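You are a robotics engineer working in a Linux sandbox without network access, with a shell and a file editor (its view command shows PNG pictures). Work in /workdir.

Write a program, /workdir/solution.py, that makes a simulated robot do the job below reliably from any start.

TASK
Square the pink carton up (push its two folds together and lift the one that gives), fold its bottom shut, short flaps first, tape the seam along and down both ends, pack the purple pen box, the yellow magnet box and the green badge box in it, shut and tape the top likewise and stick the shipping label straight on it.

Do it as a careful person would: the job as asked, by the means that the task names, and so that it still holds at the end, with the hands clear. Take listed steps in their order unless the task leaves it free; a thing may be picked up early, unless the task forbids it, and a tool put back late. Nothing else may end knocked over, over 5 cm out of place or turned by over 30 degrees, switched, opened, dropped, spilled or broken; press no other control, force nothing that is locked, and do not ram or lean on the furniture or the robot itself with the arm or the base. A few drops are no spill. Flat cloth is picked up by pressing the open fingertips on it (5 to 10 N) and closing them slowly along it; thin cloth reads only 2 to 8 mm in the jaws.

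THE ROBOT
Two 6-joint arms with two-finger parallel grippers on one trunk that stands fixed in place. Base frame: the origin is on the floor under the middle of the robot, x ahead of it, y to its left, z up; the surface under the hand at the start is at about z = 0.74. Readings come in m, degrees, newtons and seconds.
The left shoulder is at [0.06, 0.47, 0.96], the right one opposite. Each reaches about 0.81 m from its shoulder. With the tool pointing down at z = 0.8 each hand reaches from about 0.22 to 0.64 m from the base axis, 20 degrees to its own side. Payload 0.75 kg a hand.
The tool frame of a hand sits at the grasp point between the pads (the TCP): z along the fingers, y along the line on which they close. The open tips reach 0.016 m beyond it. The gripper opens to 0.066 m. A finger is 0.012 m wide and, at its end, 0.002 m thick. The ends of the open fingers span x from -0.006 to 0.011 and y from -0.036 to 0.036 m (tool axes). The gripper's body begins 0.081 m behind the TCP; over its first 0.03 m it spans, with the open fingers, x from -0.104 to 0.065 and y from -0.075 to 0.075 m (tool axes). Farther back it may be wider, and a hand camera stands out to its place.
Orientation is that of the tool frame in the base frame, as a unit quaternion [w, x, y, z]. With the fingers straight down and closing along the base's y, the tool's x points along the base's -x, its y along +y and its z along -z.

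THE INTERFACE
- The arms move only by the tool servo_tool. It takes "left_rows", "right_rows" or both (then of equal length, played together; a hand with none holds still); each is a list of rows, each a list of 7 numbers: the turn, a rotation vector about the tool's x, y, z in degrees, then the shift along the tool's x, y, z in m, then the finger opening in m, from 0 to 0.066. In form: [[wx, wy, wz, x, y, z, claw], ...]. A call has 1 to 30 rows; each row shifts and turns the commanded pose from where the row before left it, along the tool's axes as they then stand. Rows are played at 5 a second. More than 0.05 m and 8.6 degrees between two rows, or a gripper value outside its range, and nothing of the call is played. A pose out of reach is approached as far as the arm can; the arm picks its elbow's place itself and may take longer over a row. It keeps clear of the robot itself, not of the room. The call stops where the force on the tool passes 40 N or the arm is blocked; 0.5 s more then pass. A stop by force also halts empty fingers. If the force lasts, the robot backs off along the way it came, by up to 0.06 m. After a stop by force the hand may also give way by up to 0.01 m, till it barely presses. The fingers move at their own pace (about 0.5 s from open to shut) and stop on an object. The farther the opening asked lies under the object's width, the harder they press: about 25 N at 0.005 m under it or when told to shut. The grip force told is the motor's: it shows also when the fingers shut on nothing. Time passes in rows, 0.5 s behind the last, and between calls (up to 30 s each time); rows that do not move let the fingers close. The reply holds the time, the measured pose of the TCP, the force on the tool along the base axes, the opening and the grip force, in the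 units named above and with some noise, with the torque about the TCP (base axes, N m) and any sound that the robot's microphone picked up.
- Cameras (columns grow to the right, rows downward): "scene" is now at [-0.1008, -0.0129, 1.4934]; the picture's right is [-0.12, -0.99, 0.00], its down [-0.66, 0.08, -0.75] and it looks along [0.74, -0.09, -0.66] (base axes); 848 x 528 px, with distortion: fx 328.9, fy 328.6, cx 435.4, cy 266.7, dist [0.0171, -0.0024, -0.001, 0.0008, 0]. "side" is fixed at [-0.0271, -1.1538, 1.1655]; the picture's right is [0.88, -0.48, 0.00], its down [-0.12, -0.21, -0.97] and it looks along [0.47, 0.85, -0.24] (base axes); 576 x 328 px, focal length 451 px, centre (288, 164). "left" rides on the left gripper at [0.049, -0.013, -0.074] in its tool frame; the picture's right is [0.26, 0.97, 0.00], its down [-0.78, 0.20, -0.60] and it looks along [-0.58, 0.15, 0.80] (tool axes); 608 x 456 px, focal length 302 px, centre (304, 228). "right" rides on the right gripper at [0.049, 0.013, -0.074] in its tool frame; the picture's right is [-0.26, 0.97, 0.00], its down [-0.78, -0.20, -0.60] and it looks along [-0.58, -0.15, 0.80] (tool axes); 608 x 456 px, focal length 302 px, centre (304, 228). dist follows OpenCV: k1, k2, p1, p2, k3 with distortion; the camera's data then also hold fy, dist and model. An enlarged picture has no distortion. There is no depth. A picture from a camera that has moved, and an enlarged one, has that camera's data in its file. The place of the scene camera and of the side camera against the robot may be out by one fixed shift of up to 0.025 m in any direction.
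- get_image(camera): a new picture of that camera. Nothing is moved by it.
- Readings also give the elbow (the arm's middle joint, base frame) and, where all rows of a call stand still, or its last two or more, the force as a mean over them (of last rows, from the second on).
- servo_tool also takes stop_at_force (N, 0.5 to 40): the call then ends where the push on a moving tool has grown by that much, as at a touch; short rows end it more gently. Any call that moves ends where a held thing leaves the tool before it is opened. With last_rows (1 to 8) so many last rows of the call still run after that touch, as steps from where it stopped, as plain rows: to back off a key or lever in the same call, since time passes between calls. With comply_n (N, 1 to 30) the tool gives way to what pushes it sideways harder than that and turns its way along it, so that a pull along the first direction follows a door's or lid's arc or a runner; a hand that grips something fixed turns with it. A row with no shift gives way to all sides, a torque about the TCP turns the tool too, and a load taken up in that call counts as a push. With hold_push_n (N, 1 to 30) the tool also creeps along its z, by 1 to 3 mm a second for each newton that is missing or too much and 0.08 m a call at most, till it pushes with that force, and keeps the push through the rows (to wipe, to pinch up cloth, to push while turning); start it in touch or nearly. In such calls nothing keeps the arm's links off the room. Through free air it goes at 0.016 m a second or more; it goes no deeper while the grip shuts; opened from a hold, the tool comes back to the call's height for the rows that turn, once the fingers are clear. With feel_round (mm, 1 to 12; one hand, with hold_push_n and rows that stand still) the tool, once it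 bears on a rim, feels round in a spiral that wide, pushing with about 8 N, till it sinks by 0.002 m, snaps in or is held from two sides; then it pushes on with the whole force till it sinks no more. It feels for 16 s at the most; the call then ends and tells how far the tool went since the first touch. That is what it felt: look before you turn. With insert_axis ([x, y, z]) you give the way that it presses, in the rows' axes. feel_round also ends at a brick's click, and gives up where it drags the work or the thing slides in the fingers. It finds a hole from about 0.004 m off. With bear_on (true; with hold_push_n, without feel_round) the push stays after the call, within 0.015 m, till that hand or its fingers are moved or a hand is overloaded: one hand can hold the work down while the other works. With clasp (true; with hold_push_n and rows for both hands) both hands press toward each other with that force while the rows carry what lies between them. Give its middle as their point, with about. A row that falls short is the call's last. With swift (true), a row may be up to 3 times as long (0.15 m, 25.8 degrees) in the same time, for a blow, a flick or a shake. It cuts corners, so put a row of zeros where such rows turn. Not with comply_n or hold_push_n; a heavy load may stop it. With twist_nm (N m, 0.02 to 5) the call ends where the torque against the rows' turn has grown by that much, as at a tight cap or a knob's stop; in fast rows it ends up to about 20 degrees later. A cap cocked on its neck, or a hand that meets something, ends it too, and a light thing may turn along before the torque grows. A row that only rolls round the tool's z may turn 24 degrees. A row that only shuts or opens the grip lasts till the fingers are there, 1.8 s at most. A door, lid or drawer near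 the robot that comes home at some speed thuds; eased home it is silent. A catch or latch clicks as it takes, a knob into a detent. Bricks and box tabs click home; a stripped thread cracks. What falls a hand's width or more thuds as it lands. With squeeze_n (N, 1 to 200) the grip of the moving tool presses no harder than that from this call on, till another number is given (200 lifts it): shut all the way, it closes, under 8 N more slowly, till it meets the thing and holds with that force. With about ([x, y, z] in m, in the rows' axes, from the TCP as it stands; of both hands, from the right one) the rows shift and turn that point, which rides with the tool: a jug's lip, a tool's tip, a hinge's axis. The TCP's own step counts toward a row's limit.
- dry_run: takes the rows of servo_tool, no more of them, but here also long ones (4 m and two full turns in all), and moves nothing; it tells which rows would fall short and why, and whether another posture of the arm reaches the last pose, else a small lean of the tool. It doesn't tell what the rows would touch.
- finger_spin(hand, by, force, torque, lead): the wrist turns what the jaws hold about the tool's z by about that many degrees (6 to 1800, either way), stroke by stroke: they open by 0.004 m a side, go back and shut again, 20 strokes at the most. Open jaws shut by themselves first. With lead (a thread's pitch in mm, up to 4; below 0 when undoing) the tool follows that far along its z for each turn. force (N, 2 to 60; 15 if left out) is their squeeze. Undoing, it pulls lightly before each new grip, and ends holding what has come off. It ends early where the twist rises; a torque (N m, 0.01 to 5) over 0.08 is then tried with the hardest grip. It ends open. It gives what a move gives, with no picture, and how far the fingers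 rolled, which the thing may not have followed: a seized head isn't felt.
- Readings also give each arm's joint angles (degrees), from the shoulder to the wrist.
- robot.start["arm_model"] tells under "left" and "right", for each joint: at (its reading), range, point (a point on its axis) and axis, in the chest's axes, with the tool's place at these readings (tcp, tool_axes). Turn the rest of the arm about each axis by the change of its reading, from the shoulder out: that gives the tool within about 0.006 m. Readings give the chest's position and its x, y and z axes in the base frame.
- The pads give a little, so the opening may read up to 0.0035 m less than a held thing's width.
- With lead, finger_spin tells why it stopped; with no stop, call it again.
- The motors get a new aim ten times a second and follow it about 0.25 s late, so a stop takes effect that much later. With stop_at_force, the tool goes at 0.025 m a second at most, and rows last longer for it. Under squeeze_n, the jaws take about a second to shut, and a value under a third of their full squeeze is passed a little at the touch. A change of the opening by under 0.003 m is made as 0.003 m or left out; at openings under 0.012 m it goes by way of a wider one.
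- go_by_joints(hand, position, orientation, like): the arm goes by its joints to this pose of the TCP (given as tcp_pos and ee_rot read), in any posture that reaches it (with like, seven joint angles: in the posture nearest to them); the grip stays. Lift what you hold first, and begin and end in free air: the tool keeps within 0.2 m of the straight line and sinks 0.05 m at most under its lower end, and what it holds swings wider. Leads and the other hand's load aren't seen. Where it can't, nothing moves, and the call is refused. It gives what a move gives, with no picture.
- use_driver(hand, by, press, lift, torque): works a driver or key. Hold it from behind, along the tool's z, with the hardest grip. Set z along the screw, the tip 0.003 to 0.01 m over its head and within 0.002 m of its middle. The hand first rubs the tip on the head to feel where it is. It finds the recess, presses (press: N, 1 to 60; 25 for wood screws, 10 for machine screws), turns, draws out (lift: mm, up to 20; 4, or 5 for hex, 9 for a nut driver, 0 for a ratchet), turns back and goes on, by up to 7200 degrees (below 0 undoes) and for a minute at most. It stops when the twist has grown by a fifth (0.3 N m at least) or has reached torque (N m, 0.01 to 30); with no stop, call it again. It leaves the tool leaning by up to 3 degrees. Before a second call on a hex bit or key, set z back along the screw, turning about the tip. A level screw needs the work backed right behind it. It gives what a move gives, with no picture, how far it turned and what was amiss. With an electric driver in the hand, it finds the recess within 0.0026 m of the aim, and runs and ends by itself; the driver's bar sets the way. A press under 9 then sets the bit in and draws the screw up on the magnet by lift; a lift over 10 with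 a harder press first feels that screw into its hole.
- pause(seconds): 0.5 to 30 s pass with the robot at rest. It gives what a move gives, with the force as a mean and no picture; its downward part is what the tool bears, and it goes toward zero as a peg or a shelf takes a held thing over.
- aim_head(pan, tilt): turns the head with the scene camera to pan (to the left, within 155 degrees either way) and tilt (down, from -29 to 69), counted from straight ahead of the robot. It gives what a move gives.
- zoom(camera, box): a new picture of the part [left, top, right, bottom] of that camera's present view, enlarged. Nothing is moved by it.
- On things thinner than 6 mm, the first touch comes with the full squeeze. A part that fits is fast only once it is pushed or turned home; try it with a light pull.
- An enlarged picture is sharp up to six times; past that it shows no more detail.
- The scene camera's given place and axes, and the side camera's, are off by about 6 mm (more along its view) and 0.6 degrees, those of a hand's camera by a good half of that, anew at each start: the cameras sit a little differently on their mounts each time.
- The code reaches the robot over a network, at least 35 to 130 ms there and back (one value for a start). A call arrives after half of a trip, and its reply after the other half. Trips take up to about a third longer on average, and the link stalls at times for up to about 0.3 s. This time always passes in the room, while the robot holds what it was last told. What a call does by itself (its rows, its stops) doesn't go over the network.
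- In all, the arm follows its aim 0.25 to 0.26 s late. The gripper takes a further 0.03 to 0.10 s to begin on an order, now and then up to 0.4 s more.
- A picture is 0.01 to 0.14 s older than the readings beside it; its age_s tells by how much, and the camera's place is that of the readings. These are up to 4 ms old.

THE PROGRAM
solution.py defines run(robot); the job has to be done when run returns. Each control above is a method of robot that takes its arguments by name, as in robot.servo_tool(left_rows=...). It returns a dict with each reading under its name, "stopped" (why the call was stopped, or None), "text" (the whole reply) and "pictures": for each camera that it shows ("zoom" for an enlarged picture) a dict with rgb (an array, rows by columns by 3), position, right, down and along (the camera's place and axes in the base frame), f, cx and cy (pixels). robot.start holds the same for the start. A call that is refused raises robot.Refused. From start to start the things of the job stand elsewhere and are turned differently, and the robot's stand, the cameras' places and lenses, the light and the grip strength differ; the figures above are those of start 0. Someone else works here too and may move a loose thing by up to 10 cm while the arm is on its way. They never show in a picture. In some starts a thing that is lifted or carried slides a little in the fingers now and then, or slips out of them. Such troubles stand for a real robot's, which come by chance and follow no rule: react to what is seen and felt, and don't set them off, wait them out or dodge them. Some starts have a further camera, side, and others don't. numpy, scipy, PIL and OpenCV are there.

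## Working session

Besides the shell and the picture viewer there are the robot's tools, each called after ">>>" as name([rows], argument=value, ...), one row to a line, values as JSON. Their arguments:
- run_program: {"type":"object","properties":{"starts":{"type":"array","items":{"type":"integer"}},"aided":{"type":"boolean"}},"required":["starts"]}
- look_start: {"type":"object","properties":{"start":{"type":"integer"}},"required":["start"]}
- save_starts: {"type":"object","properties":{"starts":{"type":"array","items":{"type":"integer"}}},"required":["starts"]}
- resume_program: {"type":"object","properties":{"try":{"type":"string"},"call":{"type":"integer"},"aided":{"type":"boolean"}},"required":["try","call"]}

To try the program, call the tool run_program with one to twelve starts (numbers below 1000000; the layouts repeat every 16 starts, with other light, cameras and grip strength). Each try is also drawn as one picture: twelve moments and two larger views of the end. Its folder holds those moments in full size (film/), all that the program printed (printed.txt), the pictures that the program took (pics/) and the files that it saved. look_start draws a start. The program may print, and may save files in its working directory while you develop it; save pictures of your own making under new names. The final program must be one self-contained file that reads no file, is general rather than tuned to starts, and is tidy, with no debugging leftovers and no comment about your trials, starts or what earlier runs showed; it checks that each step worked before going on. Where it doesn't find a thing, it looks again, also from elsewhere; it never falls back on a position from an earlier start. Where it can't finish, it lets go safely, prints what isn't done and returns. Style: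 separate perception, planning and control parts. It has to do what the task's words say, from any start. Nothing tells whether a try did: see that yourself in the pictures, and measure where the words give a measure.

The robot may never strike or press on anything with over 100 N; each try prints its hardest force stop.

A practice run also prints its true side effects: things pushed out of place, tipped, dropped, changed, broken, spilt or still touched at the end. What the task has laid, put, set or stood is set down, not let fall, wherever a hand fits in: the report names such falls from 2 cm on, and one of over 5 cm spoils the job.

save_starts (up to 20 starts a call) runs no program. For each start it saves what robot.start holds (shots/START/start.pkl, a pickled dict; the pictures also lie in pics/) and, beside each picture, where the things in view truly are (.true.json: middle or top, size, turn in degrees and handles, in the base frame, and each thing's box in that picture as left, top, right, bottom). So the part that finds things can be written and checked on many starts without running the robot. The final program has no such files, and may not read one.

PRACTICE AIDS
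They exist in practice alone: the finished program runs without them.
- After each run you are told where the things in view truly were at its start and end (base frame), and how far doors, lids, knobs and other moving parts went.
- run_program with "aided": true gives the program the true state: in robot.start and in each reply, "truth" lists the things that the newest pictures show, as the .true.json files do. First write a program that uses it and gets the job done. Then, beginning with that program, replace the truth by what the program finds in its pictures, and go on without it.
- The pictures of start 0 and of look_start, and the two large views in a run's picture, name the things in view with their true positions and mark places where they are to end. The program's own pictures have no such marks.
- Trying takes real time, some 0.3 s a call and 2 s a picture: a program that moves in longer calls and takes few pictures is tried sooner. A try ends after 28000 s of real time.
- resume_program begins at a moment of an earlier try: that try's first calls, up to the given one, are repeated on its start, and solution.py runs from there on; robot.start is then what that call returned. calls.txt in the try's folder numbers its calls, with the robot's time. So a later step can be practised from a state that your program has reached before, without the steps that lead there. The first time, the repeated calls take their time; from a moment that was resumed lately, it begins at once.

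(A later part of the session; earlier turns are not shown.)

```bash
cd /workdir; cat dev/job.py
```

```text
from plan import *

# ----------------------------------------------------------------- the job

HOME = {hand: Way(np.array([0.33, 0.47 * s, 1.09]), leaning(X, 12), OPEN, np.zeros(3)) for hand, s in HANDS.items()}


def require(condition, trouble):
    if not condition:
        raise Trouble(trouble)


def part(plans, first, last=None):
    return {hand: ways[first:last] for hand, ways in plans.items()}


class Job:
    def __init__(self, arms, eyes):
        self.arms, self.eyes = arms, eyes

    # ---- moves that every step uses

    def enter(self, **ways):
        """Bring hands through free air to the first of their ways, in the posture that suits them all."""
        for hand, w in ways.items():
            posture, room = best_posture(hand, w)
            print('   room', hand, round(room))
            require(posture is not None, f'the {hand} arm does not reach its work')
            require(self.arms.jump(hand, w[0].p, w[0].R, posture), f'the {hand} arm was stopped on its way')
        self.arms.move(**{hand: w[0] for hand, w in ways.items()})
        self.arms.settle(*ways)

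    def home(self, *hands):
        for hand in hands:
            arm = self.arms[hand]
            arm.contact, arm.load = Z * TIP, []
            self.arms.jump(hand, HOME[hand].p, HOME[hand].R, [0, 0, 90, 0, 70, 0])

    def bear(self, *hands, rounds=3, most=0.012):
        """Shift the hands' ways along their push to where they meet the work, so that the push is as planned."""
        before = self.arms[hands[0]].way.p
        for _ in range(rounds):
            arms = [self.arms[hand] for hand in hands]
            past = np.mean([(arm.tip - arm.way.p - arm.way.R @ arm.contact) @ unit(arm.way.push) for arm in arms])
            print('   bear', hands, round(past * 1000))
            if abs(past) < 0.002:
                break
            step = np.clip(past, -most, most)
            self.arms.move(**{arm.hand: Way(arm.way.p + unit(arm.way.push) * step) for arm in arms}, speed=0.05)
        return self.arms[hands[0]].way.p - before

    def ease(self, *hands):
        return self.arms.move(**{hand: Way(push=np.zeros(3)) for hand in hands})

    # ---- the steps

    def survey(self):
        self.home(*HANDS)
        self.eyes.calibrate()
        self.front = max(0.40, self.eyes.table_edge() + 0.095)
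        self.boxes = {name: self.eyes.box(name) for name in BOXES}
        self.label = self.eyes.label()
        self.gun = self.eyes.gun()

    def obstacles(self, but):
        feeder = Place(self.label.at(0.012), self.label.yaw), (0.145, 0.12)
        return [(box, BOXES[name]) for name, box in self.boxes.items() if name != but] + [feeder]

    def pick(self, name, pitch, then=()):
        """Take a box in the left hand; gives the box's frame, and the pitch and roll of the hand on it."""
        for attempt in range(5):
            box, lean, roll = choose_box_grip(self.boxes[name], BOXES[name], self.obstacles(name), pitch)
            self.enter(left=[plan_box_grip(box, lean, roll, above, OPEN) for above in (0.09, 0, 0.09)] + list(then))
            seen = self.boxes[name] = self.eyes.box_under_hand(name, box)
            if np.linalg.norm(seen.middle - box.middle) > 0.025 or abs(wrap(seen.yaw - box.yaw, 90)) > 12:
                continue
            box = Place(seen.middle, box.yaw + wrap(seen.yaw - box.yaw, 90))
            self.arms.move(left=plan_box_grip(box, lean, roll, 0.045))
            self.arms.settle('left')
            if self.arms.move(left=plan_box_grip(box, lean, roll, -0.002), speed=0.07):
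                self.arms.fingers('left', SHUT, 12)
                print('   gap', self.arms['left'].gap)
                if self.arms['left'].gap > BOXES[name][1] - 0.008:
                    return box, lean, roll
            self.arms.fingers('left', OPEN)
            self.arms.shift('left', Z * 0.09)
        raise Trouble(f'the {name} box could not be picked up')

    def clear_table(self):
        for name in sorted(BOXES, key=lambda name: -self.boxes[name].middle[1]):
            if outline(self.boxes[name], BOXES[name])[:, 1].min() > 0.21:
                continue
            box, lean, roll = self.pick(name, 0)
            spot = plan_parking(box, BOXES[name], self.obstacles(name))
            self.arms.move(left=[plan_box_grip(box, lean, roll, 0.055), plan_box_grip(spot, lean, roll, 0.055),
                                 plan_box_grip(spot, lean, roll, 0.012)], turn=60)
            self.arms.move(left=plan_box_grip(spot, lean, roll, -0.003), speed=0.04)
            self.arms.fingers('left', OPEN)
            self.arms.shift('left', Z * 0.09)
            self.boxes[name] = spot
        self.home('left')

    def place_flat(self):
        goal = Place(np.array([self.front, -0.11, TABLE]), -90)
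        for attempt in range(4):
            self.flat = flat = self.eyes.flat_carton()
            print('   flat', flat)
            if np.linalg.norm(flat.middle - goal.middle) < 0.018 and abs(flat.yaw - goal.yaw) < 5:
                return
            plans = {hand: plan_drag(flat, goal, hand) for hand in HANDS}
            self.enter(**plans)
            self.arms.move(**part(plans, 1, 3))
            self.arms.move(**part(plans, 3, -2), speed=0.06, turn=15)
            self.arms.move(**part(plans, -2))
            self.home(*HANDS)
        raise Trouble('the flat carton could not be drawn into place')

    def square(self):
        arms, flat = self.arms, self.flat
        u, span = flat.u, LENGTH + WIDTH + CARD
        for hand in HANDS:
            arms[hand].contact = fold_contact(hand)
        fold = flat.at(-LENGTH / 2 - CARD / 2, 0, 0.004)
        far = fold + u * span + Z * 0.005
        self.enter(left=[plan_fold(flat, 'left', fold - u * 0.02 + Z * z, lean) for z, lean in ((0.09, 20), (0, 10), (0, 47))],
                   right=[plan_fold(flat, 'right', far + u * 0.02 + Z * z, 10) for z in (0.09, 0)])
        arms.move(left=plan_fold(flat, 'left', fold - u * 0.018 + Z * 0.015, 10), right=plan_fold(flat, 'right', far + u * 0.018 + Z * 0.015, 10))
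        arms.settle(*HANDS)
        arms.move(left=plan_fold(flat, 'left', fold - u * 0.018, 10, -Z * 3), right=plan_fold(flat, 'right', far + u * 0.018, 10, -Z * 1), speed=0.05)
        arms.move(left=plan_fold(flat, 'left', fold, 10, u * 6 - Z * 3), right=plan_fold(flat, 'right', far, 10, -u * 6), speed=0.04)
        self.see(('touch',))

        def press(tilt, force, more):
            way = u * cosd(tilt) + Z * sind(tilt)
            arms.move(left=plan_fold(flat, 'left', fold, 23.6 + tilt + more, u * force - Z * 5),
                      right=plan_fold(flat, 'right', fold + rot(flat.a, -tilt) @ (far - fold), 17.4 - tilt + more, -way * force),
                      speed=0.06, turn=15)
            self.see(('press', tilt, force, more))
            return np.linalg.norm(arms['right'].tip - arms['left'].tip)

        shut = press(10, 6, -12)
        sweeps = [(force, more * sign) for force, sign in ((9, 1), (10.5, -1), (12, 1)) for more in (-9, -6, -3, 0, 3, 6, 9)]
        require(any(press(12, force, more) < shut - 0.011 for force, more in sweeps), 'the carton does not open')

        for angle in (45, 60, 75, 92):
            share = min(1, (angle - 25) / 55)
            moved = fold + u * 0.06 * share
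            arms.move(left=plan_fold(flat, 'left', moved, 38 + 9 * share, u * 5 - Z * 1.5),
                      right=plan_corner(flat, moved, angle, -u * 3 - Z * angle / 30), speed=0.08, rest=0)
        self.moved = moved + u * ((arms['left'].tip - moved) @ u)

    def overbend(self):
        arms, flat, moved, u = self.arms, self.flat, self.moved, self.flat.u
        arms.move(right=plan_corner(flat, moved, 94, -u * 2 - Z * 7), speed=0.06)
        arms.show('92'); self.eyes.peek('92')
        left = arms['left'].way
        arms.move(left=[lifted(left, -u * 0.04), lifted(left, -u * 0.12 + Z * 0.2)])
        arms.move(right=plan_corner(flat, moved, 106, -u * 1 - Z * 9), speed=0.05)
        arms.show('106', ['right']); self.eyes.peek('106')
        arms.move(right=[plan_corner(flat, moved + u * 0.01, angle, -Z * 8) for angle in (120, 130, 138)], speed=0.06)
        arms.show('over', ['right'])
        self.eyes.peek('over')
        arms.call('pause', seconds=4)
        arms.move(right=[lifted(plan_corner(flat, moved, angle, 0), (u + Z) * off)
                         for angle, off in ((130, 0.01), (115, 0.02), (100, 0.03), (85, 0.05))], speed=0.1)
        self.home(*HANDS)
        self.eyes.peek('free')

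    def clasp_and_turn(self, plan, start, goal):
        arms, plans = self.arms, {hand: plan(start, goal, hand) for hand in HANDS}
        self.enter(**plans)
        arms.move(**part(plans, 1, 2))
        arms.settle(*HANDS)
        arms.move(**part(plans, 2, 3), speed=0.04)
        self.bear(*HANDS)
        arms.show('clasp'); self.eyes.peek('clasp')
        arms.move(**part(plans, 3, -3), speed=0.08, turn=30)
        arms.show('low'); self.eyes.peek('low')
        arms.move(**part(plans, -3, -2), speed=0.03)
        arms.show('down'); self.eyes.peek('down')
        arms.move(**part(plans, -2), speed=0.1)
        self.home(*HANDS)
        self.carton = goal

    def stand_up(self):
        tube = self.eyes.lying_tube()
        require(tube.middle[2] > 0.815, 'the tube is not square')
        arms, goal = self.arms, Place(np.array([self.front, -0.055, ON_FLAPS]), -72)
        ways = plan_stand_up(tube, goal)
        self.enter(left=ways)
        arms.move(left=ways[1])
        arms.settle('left')
        arms.move(left=ways[2], speed=0.08)
        arms.fingers('left', SHUT, 15)
        arms.show('pinch', ['left']); self.eyes.peek('pinch')
        arms.move(left=ways[3:8], speed=0.1, turn=30)
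        arms.show('swing', ['left']); self.eyes.peek('swing')
        arms.move(left=ways[8], speed=0.03)
        arms.show('down', ['left']); self.eyes.peek('down')
        arms.fingers('left', 0.04)
        arms.move(left=ways[9:], speed=0.1)
        self.home('left')
        self.carton = goal
        self.eyes.peek('stood')

    def turn_over(self):
        carton = self.eyes.open_carton(self.carton)[0]
        self.clasp_and_turn(plan_turn_over, carton, Place(np.array([self.front - 0.015, 0, UPRIGHT]), -20))

    def spread_flaps(self):
        self.carry(Place(self.carton.middle + Y * 0.015, self.carton.yaw), True)

    def pack(self):
        arms = self.arms
        for name in BOXES:
            self.carton = carton = self.eyes.open_carton(self.carton)[0]
            self.boxes[name] = self.eyes.box(name)
            box, lean, roll = self.pick(name, PACKING[name][2], [plan_packing(carton, name, above) for above in (0.21, 0.11, 0)])
            arms.move(left=[plan_box_grip(box, lean, roll, 0.21), plan_packing(carton, name, 0.21), plan_packing(carton, name, 0.11)], turn=50)
            arms.settle('left')
            arms.show('over', ['left']); self.eyes.peek('over', carton.middle, 0.2); self.eyes.keep('in_' + name, arms.image('left'))
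            arms.move(left=[plan_packing(carton, name, *step) for step in ((0.07,), (0.02,), (-0.002, 1.5))], speed=0.06)
            arms.show('in', ['left']); self.eyes.peek('in', carton.middle, 0.2); print(self.eyes.box(name))
            arms.fingers('left', min(OPEN, BOXES[name][1] + 0.012))
            arms.move(left=[plan_packing(carton, name, above) for above in (0.02, 0.07, 0.11, 0.21)], speed=0.1)
            self.home('left')
            print(self.eyes.box(name)); del self.boxes[name]

    def carry(self, goal, bend):
        """Pinch both long flaps, draw the carton to goal and, if asked, bend the flaps outward."""
        arms = self.arms
        carton, flaps = self.eyes.open_carton(self.carton)
        plans = {hand: plan_carry(carton, goal, hand, float(np.clip(-flaps[hand], -10, 35)), bend) for hand in HANDS}
        take, draw, bent, leave = ({hand: plans[hand][k] for hand in HANDS} for k in range(4))
        self.enter(**{hand: sum(plans[hand], []) for hand in HANDS})
        arms.move(**take, speed=0.08)
        arms.move(**{hand: Way(grip=SHUT) for hand in HANDS}, rest=5, options={'squeeze_n': 12})
        arms.show('pinch')
        arms.move(**draw, speed=0.08, turn=25)
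        arms.move(**{hand: Way(grip=0.03) for hand in HANDS}, options={'squeeze_n': 200})
        if bend:
            arms.move(**bent, speed=0.06, rest=8)
        arms.move(**leave, speed=0.08)
        self.home(*HANDS)
        self.carton = goal

    def to_side(self):
        self.carry(Place(np.array([self.front + 0.01, -0.055, self.carton.middle[2]]), -72), self.carton.middle[2] > UPRIGHT)

    def to_work(self):
        self.carry(Place(np.array([self.front, -0.105, self.carton.middle[2]]), -23), False)

    def shut_short(self):
        arms, near = self.arms, 148 if self.carton.middle[2] > UPRIGHT else 138
        self.carton = carton = self.eyes.open_carton(self.carton)[0]
        ways = {'left': plan_short_flap(carton, 'left', near), 'right': plan_short_flap(carton, 'right', 148)}
        self.enter(**{hand: [lifted(w[0], Z * 0.04)] + w for hand, w in ways.items()})
        arms.move(**ways, speed=0.06, turn=30)
        arms.show('short'); self.eyes.peek('short')
        arms.call('pause', seconds=25)
        arms.move(**{hand: [lifted(w[5], Z * 0.005), lifted(w[4], Z * 0.02), lifted(w[4], Z * 0.11)] for hand, w in ways.items()}, speed=0.08)
        self.home(*HANDS)

    def shut_long(self):
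        arms = self.arms
        self.carton = carton = self.eyes.open_carton(self.carton)[0]
        packed = carton.middle[2] < ON_FLAPS
        plans = {'left': plan_wedge(carton) if packed else plan_back_stop(carton), 'right': plan_first_flap(carton)}
        climb = plan_climb(carton) if packed else []
        self.enter(right=plans['right'], left=plans['left'] + climb + plan_second_flap(carton) + plan_straddle(carton))
        arms.move(**part(plans, 1, 3), speed=0.06)
        arms.show('wedge', ['left']); self.eyes.peek('wedge')
        arms.move(**part(plans, 3), speed=0.06)
        arms.show('first')
        self.carton = carton = self.eyes.open_carton(self.carton)[0]
        held = arms['right'].way
        arms.move(left=plan_climb(carton) if packed else plans['left'][1])
        arms.move(left=plan_second_flap(carton), right=[held._replace(push=held.push + carton.a * brace) for brace in (0, 1.5, 3.5, 2, 0)], speed=0.05)
        arms.show('long')
        arms.call('pause', seconds=5)
        self.carton = carton = self.eyes.open_carton(self.carton)[0]
        straddle = plan_straddle(carton)
        arms.move(left=straddle[:-2], speed=0.1)
        arms.settle('left')
        arms.move(left=straddle[-2:], speed=0.05)
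        arms.move(right=[lifted(held, Z * 0.01), lifted(held, Z * 0.1 - carton.a * 0.06)])
        self.home('right')
        arms.show('straddle', ['left']); self.eyes.peek('straddle')

    def take_gun(self):
        arms, right = self.arms, self.arms['right']
        self.gun = self.eyes.gun()
        down, up = plan_gun_lift(self.gun)
        arms.jump('right', down[0].p, down[0].R, [-11, 10, 105, -170, -60, -10])
        arms.move(right=down[:2])
        arms.settle('right')
        arms.move(right=down[2], speed=0.05)
        arms.fingers('right', SHUT)
        arms.show('grip', ['right'])
        self.hold = Hold(GRIP_AXES.T @ -GUN_GRIP, GRIP_AXES.T)
        arms.move(right=up[:-1], speed=0.1, turn=25, rest=0)
        right.contact, right.load = self.hold.roller, [(self.hold.roller + self.hold.axes @ GUN_MASS, -Z * GUN_WEIGHT)]
        arms.move(right=[up[-1], plan_tape(self.carton, self.hold, 0.19, 0.02, 0, a=-0.12), plan_tape(self.carton, self.hold, 0.17, 0.03, -15)])
        arms.settle('right')
        self.sight_gun()

    def sight_gun(self):
        right = self.arms['right']
        before = self.hold
        self.hold = gun_hold(right.p, right.R, *self.eyes.held_gun(*held_gun(self.hold, right.p, right.R)))
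        right.contact = self.hold.roller
        print('   hold', np.round((self.hold.roller - before.roller) * 1000), np.round(rotvec(self.hold.axes @ before.axes.T), 1))

    def roll(self, *stances, **how):
        """Take the gun through stances along its track; gives what was heard."""
        self.arms.sounds = ''
        ways = [plan_tape(self.track, self.hold, *stance) for stance in stances]
        require(self.arms.move(right=ways, **{'speed': 0.035, **how}), 'the tape gun was stopped')
        self.see(str(stances[-1]))
        return self.arms.sounds

    def see(self, tag):
        pass

    def follow_surface(self):
        self.track = Place(self.track.middle + self.bear('right'), self.track.yaw)

    def press_on(self, stance, where):
        """Bring the track nearer to the work till the tape is heard to take."""
        for _ in range(6):
            if 'rip' in self.roll(stance, rest=2):
                return
            self.track = Place(self.track.middle + unit(self.arms['right'].way.push) * 0.005, self.track.yaw)
        raise Trouble(f'the tape does not take on {where}')

    def tape_far_end(self):
        self.track = self.carton
        for attempt in range(4):
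            self.roll((0.162, -0.045, -15), speed=0.06)
            self.arms.settle('right')
            if 'rip' in self.roll((0.136, -0.047, -15, -3.3), (0.136, -0.045, -15, -3.5), (0.136, -0.02, -14, -3.7, -1.5), speed=0.03):
                break
            self.roll((0.162, -0.02, -15))
            self.track = Place(self.track.at(-0.008), self.track.yaw)
        else:
            raise Trouble('the tape does not take on the far end')
        self.roll((0.136, 0.008, -10, -3, -1.5), (0.132, 0.032, -5, -1.5, -1), (0.108, 0.03, 5, -1), (0.097, 0.014, 12, -1, 1),
                  (0.097, 0.012, 15, -0.5, 6), speed=0.03)
        self.follow_surface()
        self.roll((0.04, 0.012, 25, 0, 6))

    def tape_top(self):
        arms = self.arms
        beside = plan_side_hold(self.carton)
        arms.move(left=beside[:-1], speed=0.12)
        arms.move(left=beside[-1], speed=0.05)
        for u, tilt in ((-0.03, 38), (-0.09, 54)):
            self.follow_surface()
            self.roll((u, 0.012, tilt, 0, 6))
        self.follow_surface()

    def tape_near_end(self):
        arms, right = self.arms, self.arms['right']
        for u in np.arange(-0.11, -0.2, -0.012).round(3).tolist():
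            self.roll((u, 0.012, 55, 0, 6))
            if right.tip[2] < (right.way.p + right.way.R @ right.contact)[2] - 0.006:
                break
        else:
            raise Trouble('the roller does not find the near edge')
        self.track = Place(self.track.at(u - 0.009 + 0.136), self.track.yaw)
        self.roll((-0.137, -0.032, 56))
        arms.move(left=Way(push=arms['left'].way.push - self.carton.u * 2.5))
        self.press_on((-0.136, -0.032, 56, 3, 1), 'the near end')
        heard = self.roll((-0.136, -0.061, 58, 4.2, 1.5), speed=0.03)
        for tilt in (48, 43, 38, 33, 28):
            if 'snap' not in heard:
                heard = self.roll((-0.136, -0.059, tilt, 3), turn=12)
        self.roll((-0.155, -0.052, 42), (-0.18, -0.02, 42), (-0.18, 0.05, 35), speed=0.08)
        arms.move(left=[Way(push=np.zeros(3)), lifted(arms['left'].way, Z * 0.1 + self.carton.a * 0.05)])
        self.home('left')

    def return_gun(self):
        arms, right = self.arms, self.arms['right']
        down, up = plan_gun_lift(self.gun)
        over = plan_tape(self.carton, self.hold, -0.05, 0.06, 25)
        arms.move(right=[over._replace(R=rot(self.carton.u, 16) @ over.R), plan_tape(self.carton, self.hold, 0.14, 0.05, 20, a=-0.13), up[-1]])
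        arms.move(right=up[-2], speed=0.05)
        right.contact, right.load = Z * TIP, []
        arms.move(right=up[-3::-1] + [down[2]._replace(grip=SHUT, push=-Z * 2)], speed=0.1, turn=25)
        arms.show('laid', ['right'])
        arms.fingers('right', 0.05)
        arms.move(right=down[1::-1], speed=0.1)
        self.home('right')

    def take_label(self):
        arms = self.arms
        self.carton = self.eyes.open_carton(self.carton)[0]
        self.label = label = self.eyes.label()
        take = [plan_label_grip(label, u, z, 18, 0.03) for u, z in ((-0.04, 0.08), (-0.03, 0), (0.012, 0))]
        peel = [plan_label_grip(label, u, z, 18) for u, z in ((0.012, 0.03), (0, 0.08), (-0.06, 0.14))]
        self.enter(left=take + peel + plan_laying(self.carton))
        arms.move(left=take[1])
        arms.settle('left')
        self.eyes.keep('label', arms.image('left'))
        arms.move(left=take[2], speed=0.04)
        arms.fingers('left', SHUT)
        arms.show('pinch', ['left'])
        arms.move(left=peel, speed=0.05)

    def stick_label(self):
        arms, lay, spot = self.arms, plan_laying(self.carton), label_spot(self.carton)

        def press(*us):
            for u in us:
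                arms.move(right=[plan_smoothing(spot, u, *step) for step in ((0.018,), (0, 6), (0, 6))], speed=0.06)
                if u != 0:
                    arms.move(right=plan_smoothing(spot, u, 0.018), rest=0)

        arms.move(left=lay[:2])
        arms.settle('left')
        self.eyes.peek('label', spot.middle, 0.15)
        arms.move(left=lay[2:5], speed=0.03)
        self.enter(right=[plan_smoothing(spot, 0.04, 0.08), plan_smoothing(spot, -0.04, 0)])
        press(0.04, 0)
        arms.move(left=lay[5], rest=3)
        arms.move(left=lay[6], speed=0.04)
        arms.move(left=lay[7])
        self.home('left')
        arms.move(right=plan_smoothing(spot, 0, 0.018), rest=0)
        press(-0.04)
        arms.move(right=plan_smoothing(spot, -0.04, 0.1))
        self.home('right')
        self.eyes.peek('end', self.carton.middle, 0.16)
```

```bash
cd /workdir; cat dev/vision.py
```

```text
from plan import *

from scipy.ndimage import binary_fill_holes
from scipy.optimize import least_squares

# -------------------------------------------------------------- perception

POINT = np.array([0.003, 0, TIP])    # the middle of the shut fingers' ends, in the tool's axes
COLOURS = {'pink': (350, 21, 0.17), 'purple': (269, 24, 0.22), 'yellow': (48, 9, 0.3), 'green': (116, 30, 0.22),
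           'orange': (28, 10, 0.5), 'teal': (183, 16, 0.33)}    # hue, its spread, least saturation


class View:
    """A picture with its colours balanced, and the camera that took it."""

    def __init__(self, picture, white, correction=np.zeros(6)):
        self.position = picture['position'] + correction[:3]
        self.axes = turned(correction[3:]) @ np.array([picture['right'], picture['down'], picture['along']])
        self.f, self.centre = picture['f'], np.array([picture['cx'], picture['cy']])
        self.rgb = cv2.GaussianBlur(picture['rgb'].astype(np.float32), (0, 0), 1.0) / np.float32(white)
        hue, saturation, self.value = cv2.split(cv2.cvtColor(self.rgb, cv2.COLOR_RGB2HSV))
        self.masks = {name: (np.abs(wrap(hue - middle)) < spread) & (saturation > least) & (saturation * self.value > 0.06)
                      for name, (middle, spread, least) in COLOURS.items()}
        self.coloured = np.any(list(self.masks.values()), axis=0)
        self.dark = (self.value < 0.45) & ~self.coloured
        self.plain = ~self.coloured & ~self.dark

    def project(self, points):
        local = (np.asarray(points) - self.position) @ self.axes.T
        return self.centre + self.f * local[..., :2] / np.maximum(local[..., 2:], 0.02)

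    def on_level(self, pixels, z):
        """Where the pixels' rays meet the height z."""
        rays = np.c_[(np.asarray(pixels) - self.centre) / self.f, np.ones(len(pixels))] @ self.axes
        return self.position + rays * (z - self.position[2]) / np.minimum(rays[:, 2:], -1e-3)

    def pixel_size(self, point):
        return (point - self.position) @ self.axes[2] / self.f

    def cover(self, solids):
        """The pixels that convex solids take up."""
        canvas = np.zeros(self.value.shape, np.uint8)
        for points in solids:
            cv2.fillConvexPoly(canvas, cv2.convexHull(np.int32(self.project(points) * 16)), 1, shift=4)
        return canvas

    def layer(self, colour, behind=False):
        """Where a colour is seen, and where it would be: the plain background, or that behind, shows round it."""
        _, parts, statistics, _ = cv2.connectedComponentsWithStats(np.uint8(self.masks[colour]))
        areas = np.r_[0, statistics[1:, cv2.CC_STAT_AREA]]
        mask = (areas > areas.max() / 12)[parts]
        enclosed = binary_fill_holes(cv2.morphologyEx(np.uint8(mask), cv2.MORPH_CLOSE, np.ones((9, 9))))
        return mask, mask | (self.plain | behind) & ~enclosed


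def blobs(mask, least=30):
    """The outlines of a mask's parts, the largest first."""
    outlines = cv2.findContours(np.uint8(mask), cv2.RETR_EXTERNAL, cv2.CHAIN_APPROX_NONE)[0]
    return sorted((o[:, 0] for o in outlines if cv2.contourArea(o) > least), key=cv2.contourArea, reverse=True)


def filled_in(outline, shape):
    return cv2.fillConvexPoly(np.zeros(shape, np.uint8), cv2.convexHull(outline), 1) > 0


def rectangle(points):
    """The smallest rectangle round points on one level, with u along its longer side, and its sides."""
    middle, sides, angle = cv2.minAreaRect(np.float32(points[:, :2]))
    return Place(np.r_[middle, points[0, 2]], wrap(angle + 90 * (sides[1] > sides[0]), 180)), sorted(sides, reverse=True)


def fit(view, layers, model, guess, spread, grains):
    """Make the outlines of model(values), a list of solids for each layer, match the picture, from coarse to fine.

    Gives the values, and the share of the model's visible area that does not match.
    """
    guess, spread = np.array(guess, float), np.array(spread, float)
    corners = np.vstack(sum(model(guess), []))
    size, pixels = view.pixel_size(corners.mean(0)), view.project(corners)
    low = np.maximum(pixels.min(0) - 0.05 / size, 0).astype(int)
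    high = np.maximum(pixels.max(0) + 0.05 / size, low + 1).astype(int)
    window = np.s_[low[1]:high[1], low[0]:high[0]]
    seen, known = (np.float32([layer[k][window] for layer in layers]) for k in (0, 1))
    if min(seen.shape[1:]) * size < 0.04:
        return guess, 1.0

    def drawn(x):
        return np.float32([view.cover(solids)[window] for solids in model(guess + x * spread)]) * known

    def residuals(x, grain):
        scale = min(1, size / grain)
        small = [cv2.GaussianBlur(cv2.resize(image, None, fx=scale, fy=scale, interpolation=cv2.INTER_AREA), (0, 0), 1)
                 for image in drawn(x) - seen]
        return np.r_[np.ravel(small) * 0.25 * (grain / 0.002) ** 1.2, x]

    x = np.zeros(len(guess))
    reach = [np.abs(view.project(np.vstack(sum(model(guess + step), []))) - pixels).max() * size for step in np.diag(spread / 10)]
    for grain in grains:
        steps = np.diag(np.minimum(0.05 * grain / np.maximum(reach, 1e-6), 1))
        now = residuals(x, grain)
        for _ in range(8):
            slopes = np.array([(residuals(x + step, grain) - residuals(x - step, grain)) / (2 * step.sum()) for step in steps])
            change = -np.linalg.solve(slopes @ slopes.T, slopes @ now)
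            trials = [(x + change * share, residuals(x + change * share, grain)) for share in (0.4, 1, 2)]
            best, after = min(trials, key=lambda trial: trial[1] @ trial[1])
            if after @ after > 0.998 * (now @ now):
                break
            x, now = best, after
    model_area = drawn(x)
    return guess + x * spread, np.abs(model_area - seen).sum() / max(model_area.sum(), 1)


# the things' shapes as lists of convex solids

def block(middle, axes, size):
    return np.array([middle + axes @ (np.multiply([x, y, z], size) / 2) for x in (-1, 1) for y in (-1, 1) for z in (-1, 1)])


def drum(middle, axes, radius, length):
    return np.array([middle + axes @ (along(angle) * radius + Z * z) for angle in range(0, 360, 15) for z in (-length / 2, length / 2)])


def carton_solids(eye, middle, u, v, shear, flaps, others):
    """A tube and its flaps' faces toward the eye: those at one end stand at the given angles, the others all alike."""
    across, axis, body, faces = u * cosd(shear) + v * sind(shear), np.cross(u, v), [], []
    normal = np.cross(across, axis)
    walls = {'left': (across * WIDTH, v, u, LENGTH, LONG_HINGE), 'right': (-across * WIDTH, -v, u, LENGTH, LONG_HINGE),
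             'far': (u * LENGTH, normal, across, WIDTH, SHORT_HINGE), 'near': (-u * LENGTH, -normal, across, WIDTH, SHORT_HINGE)}
    for name, (offset, out, side, length, hinge) in walls.items():
        for end, angle in ((axis, flaps.get(name, 0)), (-axis, others)):
            crease, outside = middle + (offset + out * CARD) / 2 + end * hinge, out * cosd(angle) + end * sind(angle)
            body += [crease + (out * CARD + side * length * s) / 2 for s in (-1, 1)]
            start = crease + outside * np.sign((eye - crease) @ outside) * CARD / 2
            faces.append(np.array([start + side * s * (length - CARD) / 2 + (end * cosd(angle) - out * sind(angle)) * r
                                   for s in (-1, 1) for r in (-CARD / 2, FLAP)]))
    return [np.array(body)] + faces


def gun_solids(roller, axes):
    """The orange parts, roll and tape, and the teal ones, hub and handle."""
    roll = roller + axes @ GUN_ROLL
    web = np.vstack([drum(roller, axes, ROLLER, 0.048), block(roll + axes @ [-0.009, -0.051, 0], axes, np.array([0, 0, 0.048]))])
    return [[drum(roll, axes, 0.054, 0.048), web],
            [drum(roll, axes, 0.036, 0.05), block(roller + axes @ [-0.235, 0.033, 0], axes, np.array([0.12, 0.024, 0.036]))]]


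# finding things in a view

def find_fingertips(view, p, R):
    """The pixel of the shut fingers' point, by the match of their dark wedge; None if it does not stand out."""
    def wedge(length):
        return [[p + R @ [POINT[0] + x * (0.006 + 0.2 * back), y * (0.0012 + 0.33 * back), TIP - back]
                 for back in (0, length) for x in (-1, 1) for y in (-1, 1)]]

    tip = view.project(p + R @ POINT)
    size = view.pixel_size(p)
    inside, band = view.cover(wedge(0.014)), int(0.012 / size) | 1
    outside = cv2.dilate(inside, cv2.getStructuringElement(cv2.MORPH_ELLIPSE, (band, band))) > view.cover(wedge(0.04))
    if not inside.any():
        return None
    x, y, w, h = cv2.boundingRect(np.uint8(outside) | inside)
    template = np.float32(inside / inside.sum() - outside / outside.sum())[y:y + h, x:x + w]
    scores = cv2.matchTemplate(np.clip((0.85 - view.value) / 0.3, 0, 1) * ~view.coloured, template, cv2.TM_CCORR)
    rows, columns = np.indices(scores.shape)
    _, best, _, at = cv2.minMaxLoc(scores * (np.hypot(columns - x, rows - y) * size < 0.08))
    return tip + at - [x, y] if best > 0.68 else None


def calibration(sightings):
    """The camera's shift and turn, and each arm's joint offsets, that bring the fingertips onto their pixels."""
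    spread = np.array([0.015] * 3 + [0.5] * 3 + [1, 0.3, 0.5, 2.5, 2, 0] * 2)

    def split(x):
        camera, *offsets = np.split(x * spread, 3)
        return camera, dict(zip(HANDS, offsets))

    def misses(x):
        camera, offsets = split(x)
        for view, hand, q, pixel in sightings:
            p, R = forward(hand, q + offsets[hand])
            local = turned(camera[3:]) @ view.axes @ (p + R @ POINT - view.position - camera[:3])
            yield local[:2] - (pixel - view.centre) / view.f * local[2]

    while all(sum(hand == sighting[1] for sighting in sightings) >= 5 for hand in HANDS):
        x = least_squares(lambda x: np.r_[np.ravel(list(misses(x))) / 0.001, x], np.zeros(len(spread))).x
        off = np.linalg.norm(list(misses(x)), axis=1)
        if off.max() < 0.003:
            return split(x)
        sightings = sightings[:off.argmax()] + sightings[off.argmax() + 1:]
    return None


def table_white(picture):
    """The colour of the table, which fills most of the picture and stands for grey."""
    samples = cv2.resize(np.float32(picture['rgb']), (32, 20), interpolation=cv2.INTER_AREA).reshape(-1, 3) + 1
    looks = np.log(samples) - np.log(samples).mean(1, keepdims=True) * 0.75
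    alike = np.abs(looks[:, None] - looks).max(2) < 0.04
    return np.median(samples[alike[alike.sum(1).argmax()]], axis=0)


def find_table_edge(view):
    """How far ahead the table begins."""
    xs = np.arange(0.2, 0.45, 0.002)
    pixels = np.float32(view.project([[[x, y, TABLE] for x in xs] for y in np.linspace(-0.45, 0.4, 40)]))
    grey = cv2.remap(np.float32(view.plain & (view.value > 0.88)), pixels, None, cv2.INTER_NEAREST).mean(0)
    return xs[np.argmax(grey > grey.max() / 2)] if grey.max() > 0.25 else None


def on_table(view, mask, z):
    """The mask's parts, largest first, as points on a level; those beyond the work's part of the table are left out."""
    for outline in blobs(cv2.morphologyEx(np.uint8(mask), cv2.MORPH_CLOSE, np.ones((3, 3)))):
        points = view.on_level(outline, z)
        if 0.22 < points[:, 0].mean() < 0.82 and abs(points[:, 1].mean()) < 0.75:
            yield outline, points


def find_box(view, name):
    """A box's place and its size as it lies, on its bottom or on a side."""
    length, width, height = BOXES[name]
    pixels = [outline for outline, _ in on_table(view, view.masks[name], TABLE + height / 2)]
    if not pixels:
        return None
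    near = [p for p in pixels if np.linalg.norm(p.mean(0) - pixels[0].mean(0)) * view.pixel_size(X / 2 + Z * TABLE) < length]
    whole = filled_in(np.vstack(near), view.value.shape)
    first = rectangle(view.on_level(np.vstack(near), TABLE + height / 2))[0]
    layers, results = [(whole, whole | view.plain)], []
    for k, size in enumerate(([length, width, height], [length, height, width], [width, height, length])):
        for turn in (0, 45, 90, 135) if length < 0.1 else (0,):
            (x, y, yaw), misfit = fit(view, layers, lambda v: [[block([v[0], v[1], TABLE + size[2] / 2], rot(Z, v[2]), size)]],
                                      [*first.middle[:2], first.yaw + turn], [0.02, 0.02, 40], (0.003, 0.001))
            results.append((misfit + 0.03 * (k > 0), Place(np.array([x, y, TABLE + size[2] / 2]), wrap(yaw, 180), size)))
        if min(misfit for misfit, _ in results) < 0.07:
            break
    misfit, box = min(results, key=lambda result: result[0])
    return box if misfit < 0.25 else None


def find_label(view, ground, z):
    """The bright label that lies level at the height z, within the outline of a mask."""
    for outline, points in on_table(view, ground, z):
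        within = filled_in(outline, view.value.shape)
        paper = cv2.morphologyEx(np.uint8(within & view.plain & (view.value > 0.8)), cv2.MORPH_CLOSE, np.ones((5, 5)))
        for inner, points in on_table(view, cv2.morphologyEx(paper, cv2.MORPH_OPEN, np.ones((7, 7))), z):
            first, sides = rectangle(points)
            if abs(sides[0] - LABEL[0]) < 0.025 and abs(sides[1] - LABEL[1]) < 0.03:
                (x, y, yaw), misfit = fit(view, [(cv2.fillPoly(np.zeros_like(paper), [inner], 1), within)],
                                          lambda v: [[block([v[0], v[1], z], rot(Z, v[2]), [*LABEL, 0])]],
                                          [*first.middle[:2], first.yaw], [0.02, 0.02, 20], (0.003, 0.001))
                if misfit < 0.15:
                    return Place(np.array([x, y, z]), wrap(yaw, 180))
    return None


def find_fed_label(view):
    feeder = cv2.morphologyEx(np.uint8((view.value < 0.62) & ~view.coloured), cv2.MORPH_OPEN, np.ones((3, 3)))
    return find_label(view, feeder, TABLE + FEEDER[2])


def find_flat_carton(view):
    """The middle of the wall that lies on the table at the flat carton's left, with u toward its other fold."""
    for _, points in on_table(view, view.masks['pink'], TABLE + 0.007):
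        flat, sides = rectangle(points)
        if abs(sides[0] - LENGTH - WIDTH) < 0.03 and abs(sides[1] - 2 * (FLAP + LONG_HINGE)) < 0.03:
            flat = Place(flat.middle, wrap(flat.yaw + 90, 180) - 90)
            return Place(flat.at(-WIDTH / 2, 0, -0.007), flat.yaw)
    return None


def gun_layers(view):
    return [view.layer(colour, view.masks['pink']) for colour in ('orange', 'teal')]


def find_lying_gun(view):
    """The roller and the axes of the gun that lies on one of its sides."""
    level = TABLE + 0.029
    roll = next((points.mean(0) for _, points in on_table(view, view.masks['orange'], level) if 0.09 < min(rectangle(points)[1]) < 0.15), None)
    handle = next((points.mean(0) for _, points in on_table(view, view.masks['teal'], level) if 0.1 < max(rectangle(points)[1]) < 0.17), None)
    if roll is None or handle is None:
        return None
    results = []
    for side in (0, 180):
        def pose(v):
            axes = rot(Z, v[2]) @ rot(X, side)
            return np.array([v[0], v[1], level]) - axes @ GUN_ROLL, axes
        values, misfit = fit(view, gun_layers(view), lambda v: gun_solids(*pose(v)),
                             [*roll[:2], heading(roll - handle) - 12 * cosd(side)], [0.02, 0.02, 10], (0.005, 0.0015))
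        results.append((misfit, pose(values)))
    misfit, gun = min(results, key=lambda result: result[0])
    print('   gun misfit', [round(r[0], 2) for r in results])
    return gun if misfit < 0.4 else None


def find_held_gun(view, roller, axes):
    """The gun near where it is thought to hang: it may have turned in the fingers, but hardly slid."""
    grip = roller + axes @ GUN_GRIP

    def pose(v):
        now = axes @ turned(v[3:])
        return grip + axes @ v[:3] - now @ GUN_GRIP, now
    values, misfit = fit(view, gun_layers(view), lambda v: gun_solids(*pose(v)), np.zeros(6), [0.0015, 0.0005, 0.001, 1, 6, 4], (0.012, 0.005, 0.002))
    print('   held', np.round(values[:3] * 1000), np.round(values[3:], 1), round(misfit, 2))
    return pose(values) if misfit < 0.5 else None


def pink_middle(view, z):
    return next((points.mean(0) for outline, points in on_table(view, view.masks['pink'], z) if max(rectangle(points)[1]) > 0.15), None)


def find_tube(view):
    """The misfit of a carton that lies on a long wall, its place, and how far it has opened."""
    middle, results = pink_middle(view, TABLE + 0.06), []
    if middle is None:
        return None

    def place(v):
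        return Place(np.array([v[0], v[1], TABLE + CARD + WIDTH / 2 * sind(v[3])]), v[2])
    for yaw, shear in ((-90, 85), (-90, 45), (-90, 15), (-65, 85), (-115, 85), (-40, 85)):
        values, misfit = fit(view, [view.layer('pink')], lambda v: [carton_solids(view.position, place(v).middle, place(v).u, Z, v[3], {}, 0)],
                             [*middle[:2], yaw, shear], [0.05, 0.05, 20, 30], (0.015, 0.006, 0.002))
        results.append((misfit, place(values), values[3]))
        if misfit < 0.025:
            break
    print('   tube', [(round(float(r[0]), 3), round(r[2])) for r in results])  # dev
    best = min(results, key=lambda result: result[0])
    return best if best[0] < 0.12 else None


def find_carton(view, guess, flaps):
    """The misfit of a carton that stands as high as guess, its place, and the angles of its upper flaps."""
    height, layers, results = guess.middle[2], [view.layer('pink')], []
    spread = [0.03, 0.03, 15, 3 if height > UPRIGHT else 0.3, 12, 12, 12, 12]

    def solids(v):
        carton = Place(np.array([v[0], v[1], height]), v[2])
        return [carton_solids(view.position, carton.middle, carton.u, carton.a, v[3], dict(zip(flaps, v[4:])), 0 if height > UPRIGHT else 90)]

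    middle = pink_middle(view, height)
    if middle is None:
        return None
    for start, turn in [(guess.middle, 0)] + [(middle, turn) for turn in (0, 30, -30, 60, -60, 90)]:
        values, misfit = fit(view, layers, solids, [*start[:2], guess.yaw + turn, 90, *flaps.values()], spread, (0.012, 0.005))
        for k in range(4, 8):
            for angle in (-20, 0, 30, 55, 90):
                trial, less = fit(view, layers, solids, np.r_[values[:k], angle, values[k + 1:]], spread, ())
                if less < misfit - 0.005:
                    values, misfit = trial, less
        results.append(fit(view, layers, solids, values, spread, (0.005, 0.002)))
        if results[-1][1] < 0.05:
            break
    values, misfit = min(results, key=lambda result: result[1])
    print('   carton', [round(float(r[1]), 3) for r in results], np.round(values[:2] * 1000), np.round(values[2:]))  # dev
    carton = Place(np.r_[values[:2], height], values[2], (LENGTH + 2 * CARD, WIDTH + 2 * CARD))
    return (misfit, carton, dict(zip(flaps, values[4:]))) if misfit < 0.12 else None


def find_packed(view, carton, name):
    """True if the box shows in the carton's mouth; else its place on the table."""
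    mouth = view.cover([block(carton.at(z=LID + FLAP / 2), rot(Z, carton.yaw), [LENGTH, WIDTH, FLAP])]) > 0
    inside, area = view.masks[name] & mouth, view.pixel_size(carton.middle) ** 2
    if cv2.morphologyEx(np.uint8(inside), cv2.MORPH_OPEN, np.ones((3, 3))).sum() * area > max(4e-5, view.masks[name].sum() * area / 2):
        return True
    return find_box(view, name)


def measure_tape(view, carton):
    """The share of the seam that lies under tape, and how far the tape runs down the near end."""
    def taped(points):
        return cv2.remap(np.uint8(view.masks['orange']), np.float32(view.project(points)), None, cv2.INTER_NEAREST).mean(1) > 0.6

    across = np.linspace(-0.015, 0.015, 7)
    seam = taped([[carton.at(u, a, LID) for a in across] for u in np.arange(-0.112, 0.113, 0.004)])
    end = taped([[carton.at(-LENGTH / 2 - CARD, a, LID - down) for a in across] for down in np.arange(0.01, 0.08, 0.002)])
    return seam.mean(), 0.01 + 0.002 * np.argmin(np.r_[end, False])


class Eyes:
    """Finds things with the head's camera and, where that fails, from elsewhere."""

    WHOLE = (np.array([0.48, -0.08, TABLE]), 0.38)
    OPEN_FLAPS = {'left': -15, 'right': -15, 'near': 0, 'far': 0}

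    def __init__(self, arms):
        self.arms, self.correction, self.pan = arms, np.zeros(6), None

    def turn_head(self, pan):
        if pan != self.pan:
            self.arms.call('aim_head', pan=pan, tilt=50)
            self.pan, self.overview = pan, self.arms.call('get_image', camera='scene')['pictures']['scene']

    def zoom(self, point, half):
        """A picture that reaches half above and below a point."""
        whole = View(self.overview, 255, self.correction)
        size = np.array(whole.value.shape[::-1])
        reach = size * min(half / whole.pixel_size(point) / size[1], 0.49)
        middle = np.clip(whole.project(point), reach, size - reach)
        return self.arms.call('zoom', camera='scene', box=np.int32([middle - reach, middle + reach]).ravel().tolist())['pictures']['zoom']

    def view(self, point, half):
        self.turn_head(0)
        return View(self.zoom(point, half), self.white, self.correction)

    def hand_view(self, hand):
        arm = self.arms[hand]
        picture, (p, R) = self.arms.call('get_image', camera=hand)['pictures'][hand], forward(hand, arm.q - arm.offset)
        placed = {key: arm.R @ R.T @ picture[key] for key in ('right', 'down', 'along')}
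        return View({**picture, **placed, 'position': arm.p + arm.R @ R.T @ (picture['position'] - p)}, table_white(picture))

    def views(self, point, half):
        yield self.view(point, half)
        for pan in (0, 20, -20):
            self.turn_head(pan)
            yield View(self.zoom(*self.WHOLE), self.white, self.correction)
        yield from map(self.hand_view, HANDS)

    def find(self, what, finder, point=WHOLE[0], half=WHOLE[1]):
        found = next((found for found in map(finder, self.views(point, half)) if found is not None), None)
        require(found is not None, f'the {what} is not to be seen')
        return found

    def balance(self):
        self.turn_head(0)
        self.white = table_white(self.zoom(*self.WHOLE))

    def sighting(self, hand):
        """The view and the pixel of a hand's shut fingertips, with its joints as they read."""
        arm = self.arms[hand]
        view = self.view(arm.tip, 0.11)
        pixel = find_fingertips(view, arm.p, arm.R)
        return [] if pixel is None else [(view, hand, arm.q, pixel)]

    def boxes(self, names):
        view = self.view(*self.WHOLE)
        return {name: find_box(view, name) or self.find(f'{name} box', lambda view: find_box(view, name)) for name in names}

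    def carton(self, guess, flaps):
        return self.find('carton', lambda view: find_carton(view, guess, flaps), guess.at(z=0.01), 0.22)[1:]
```

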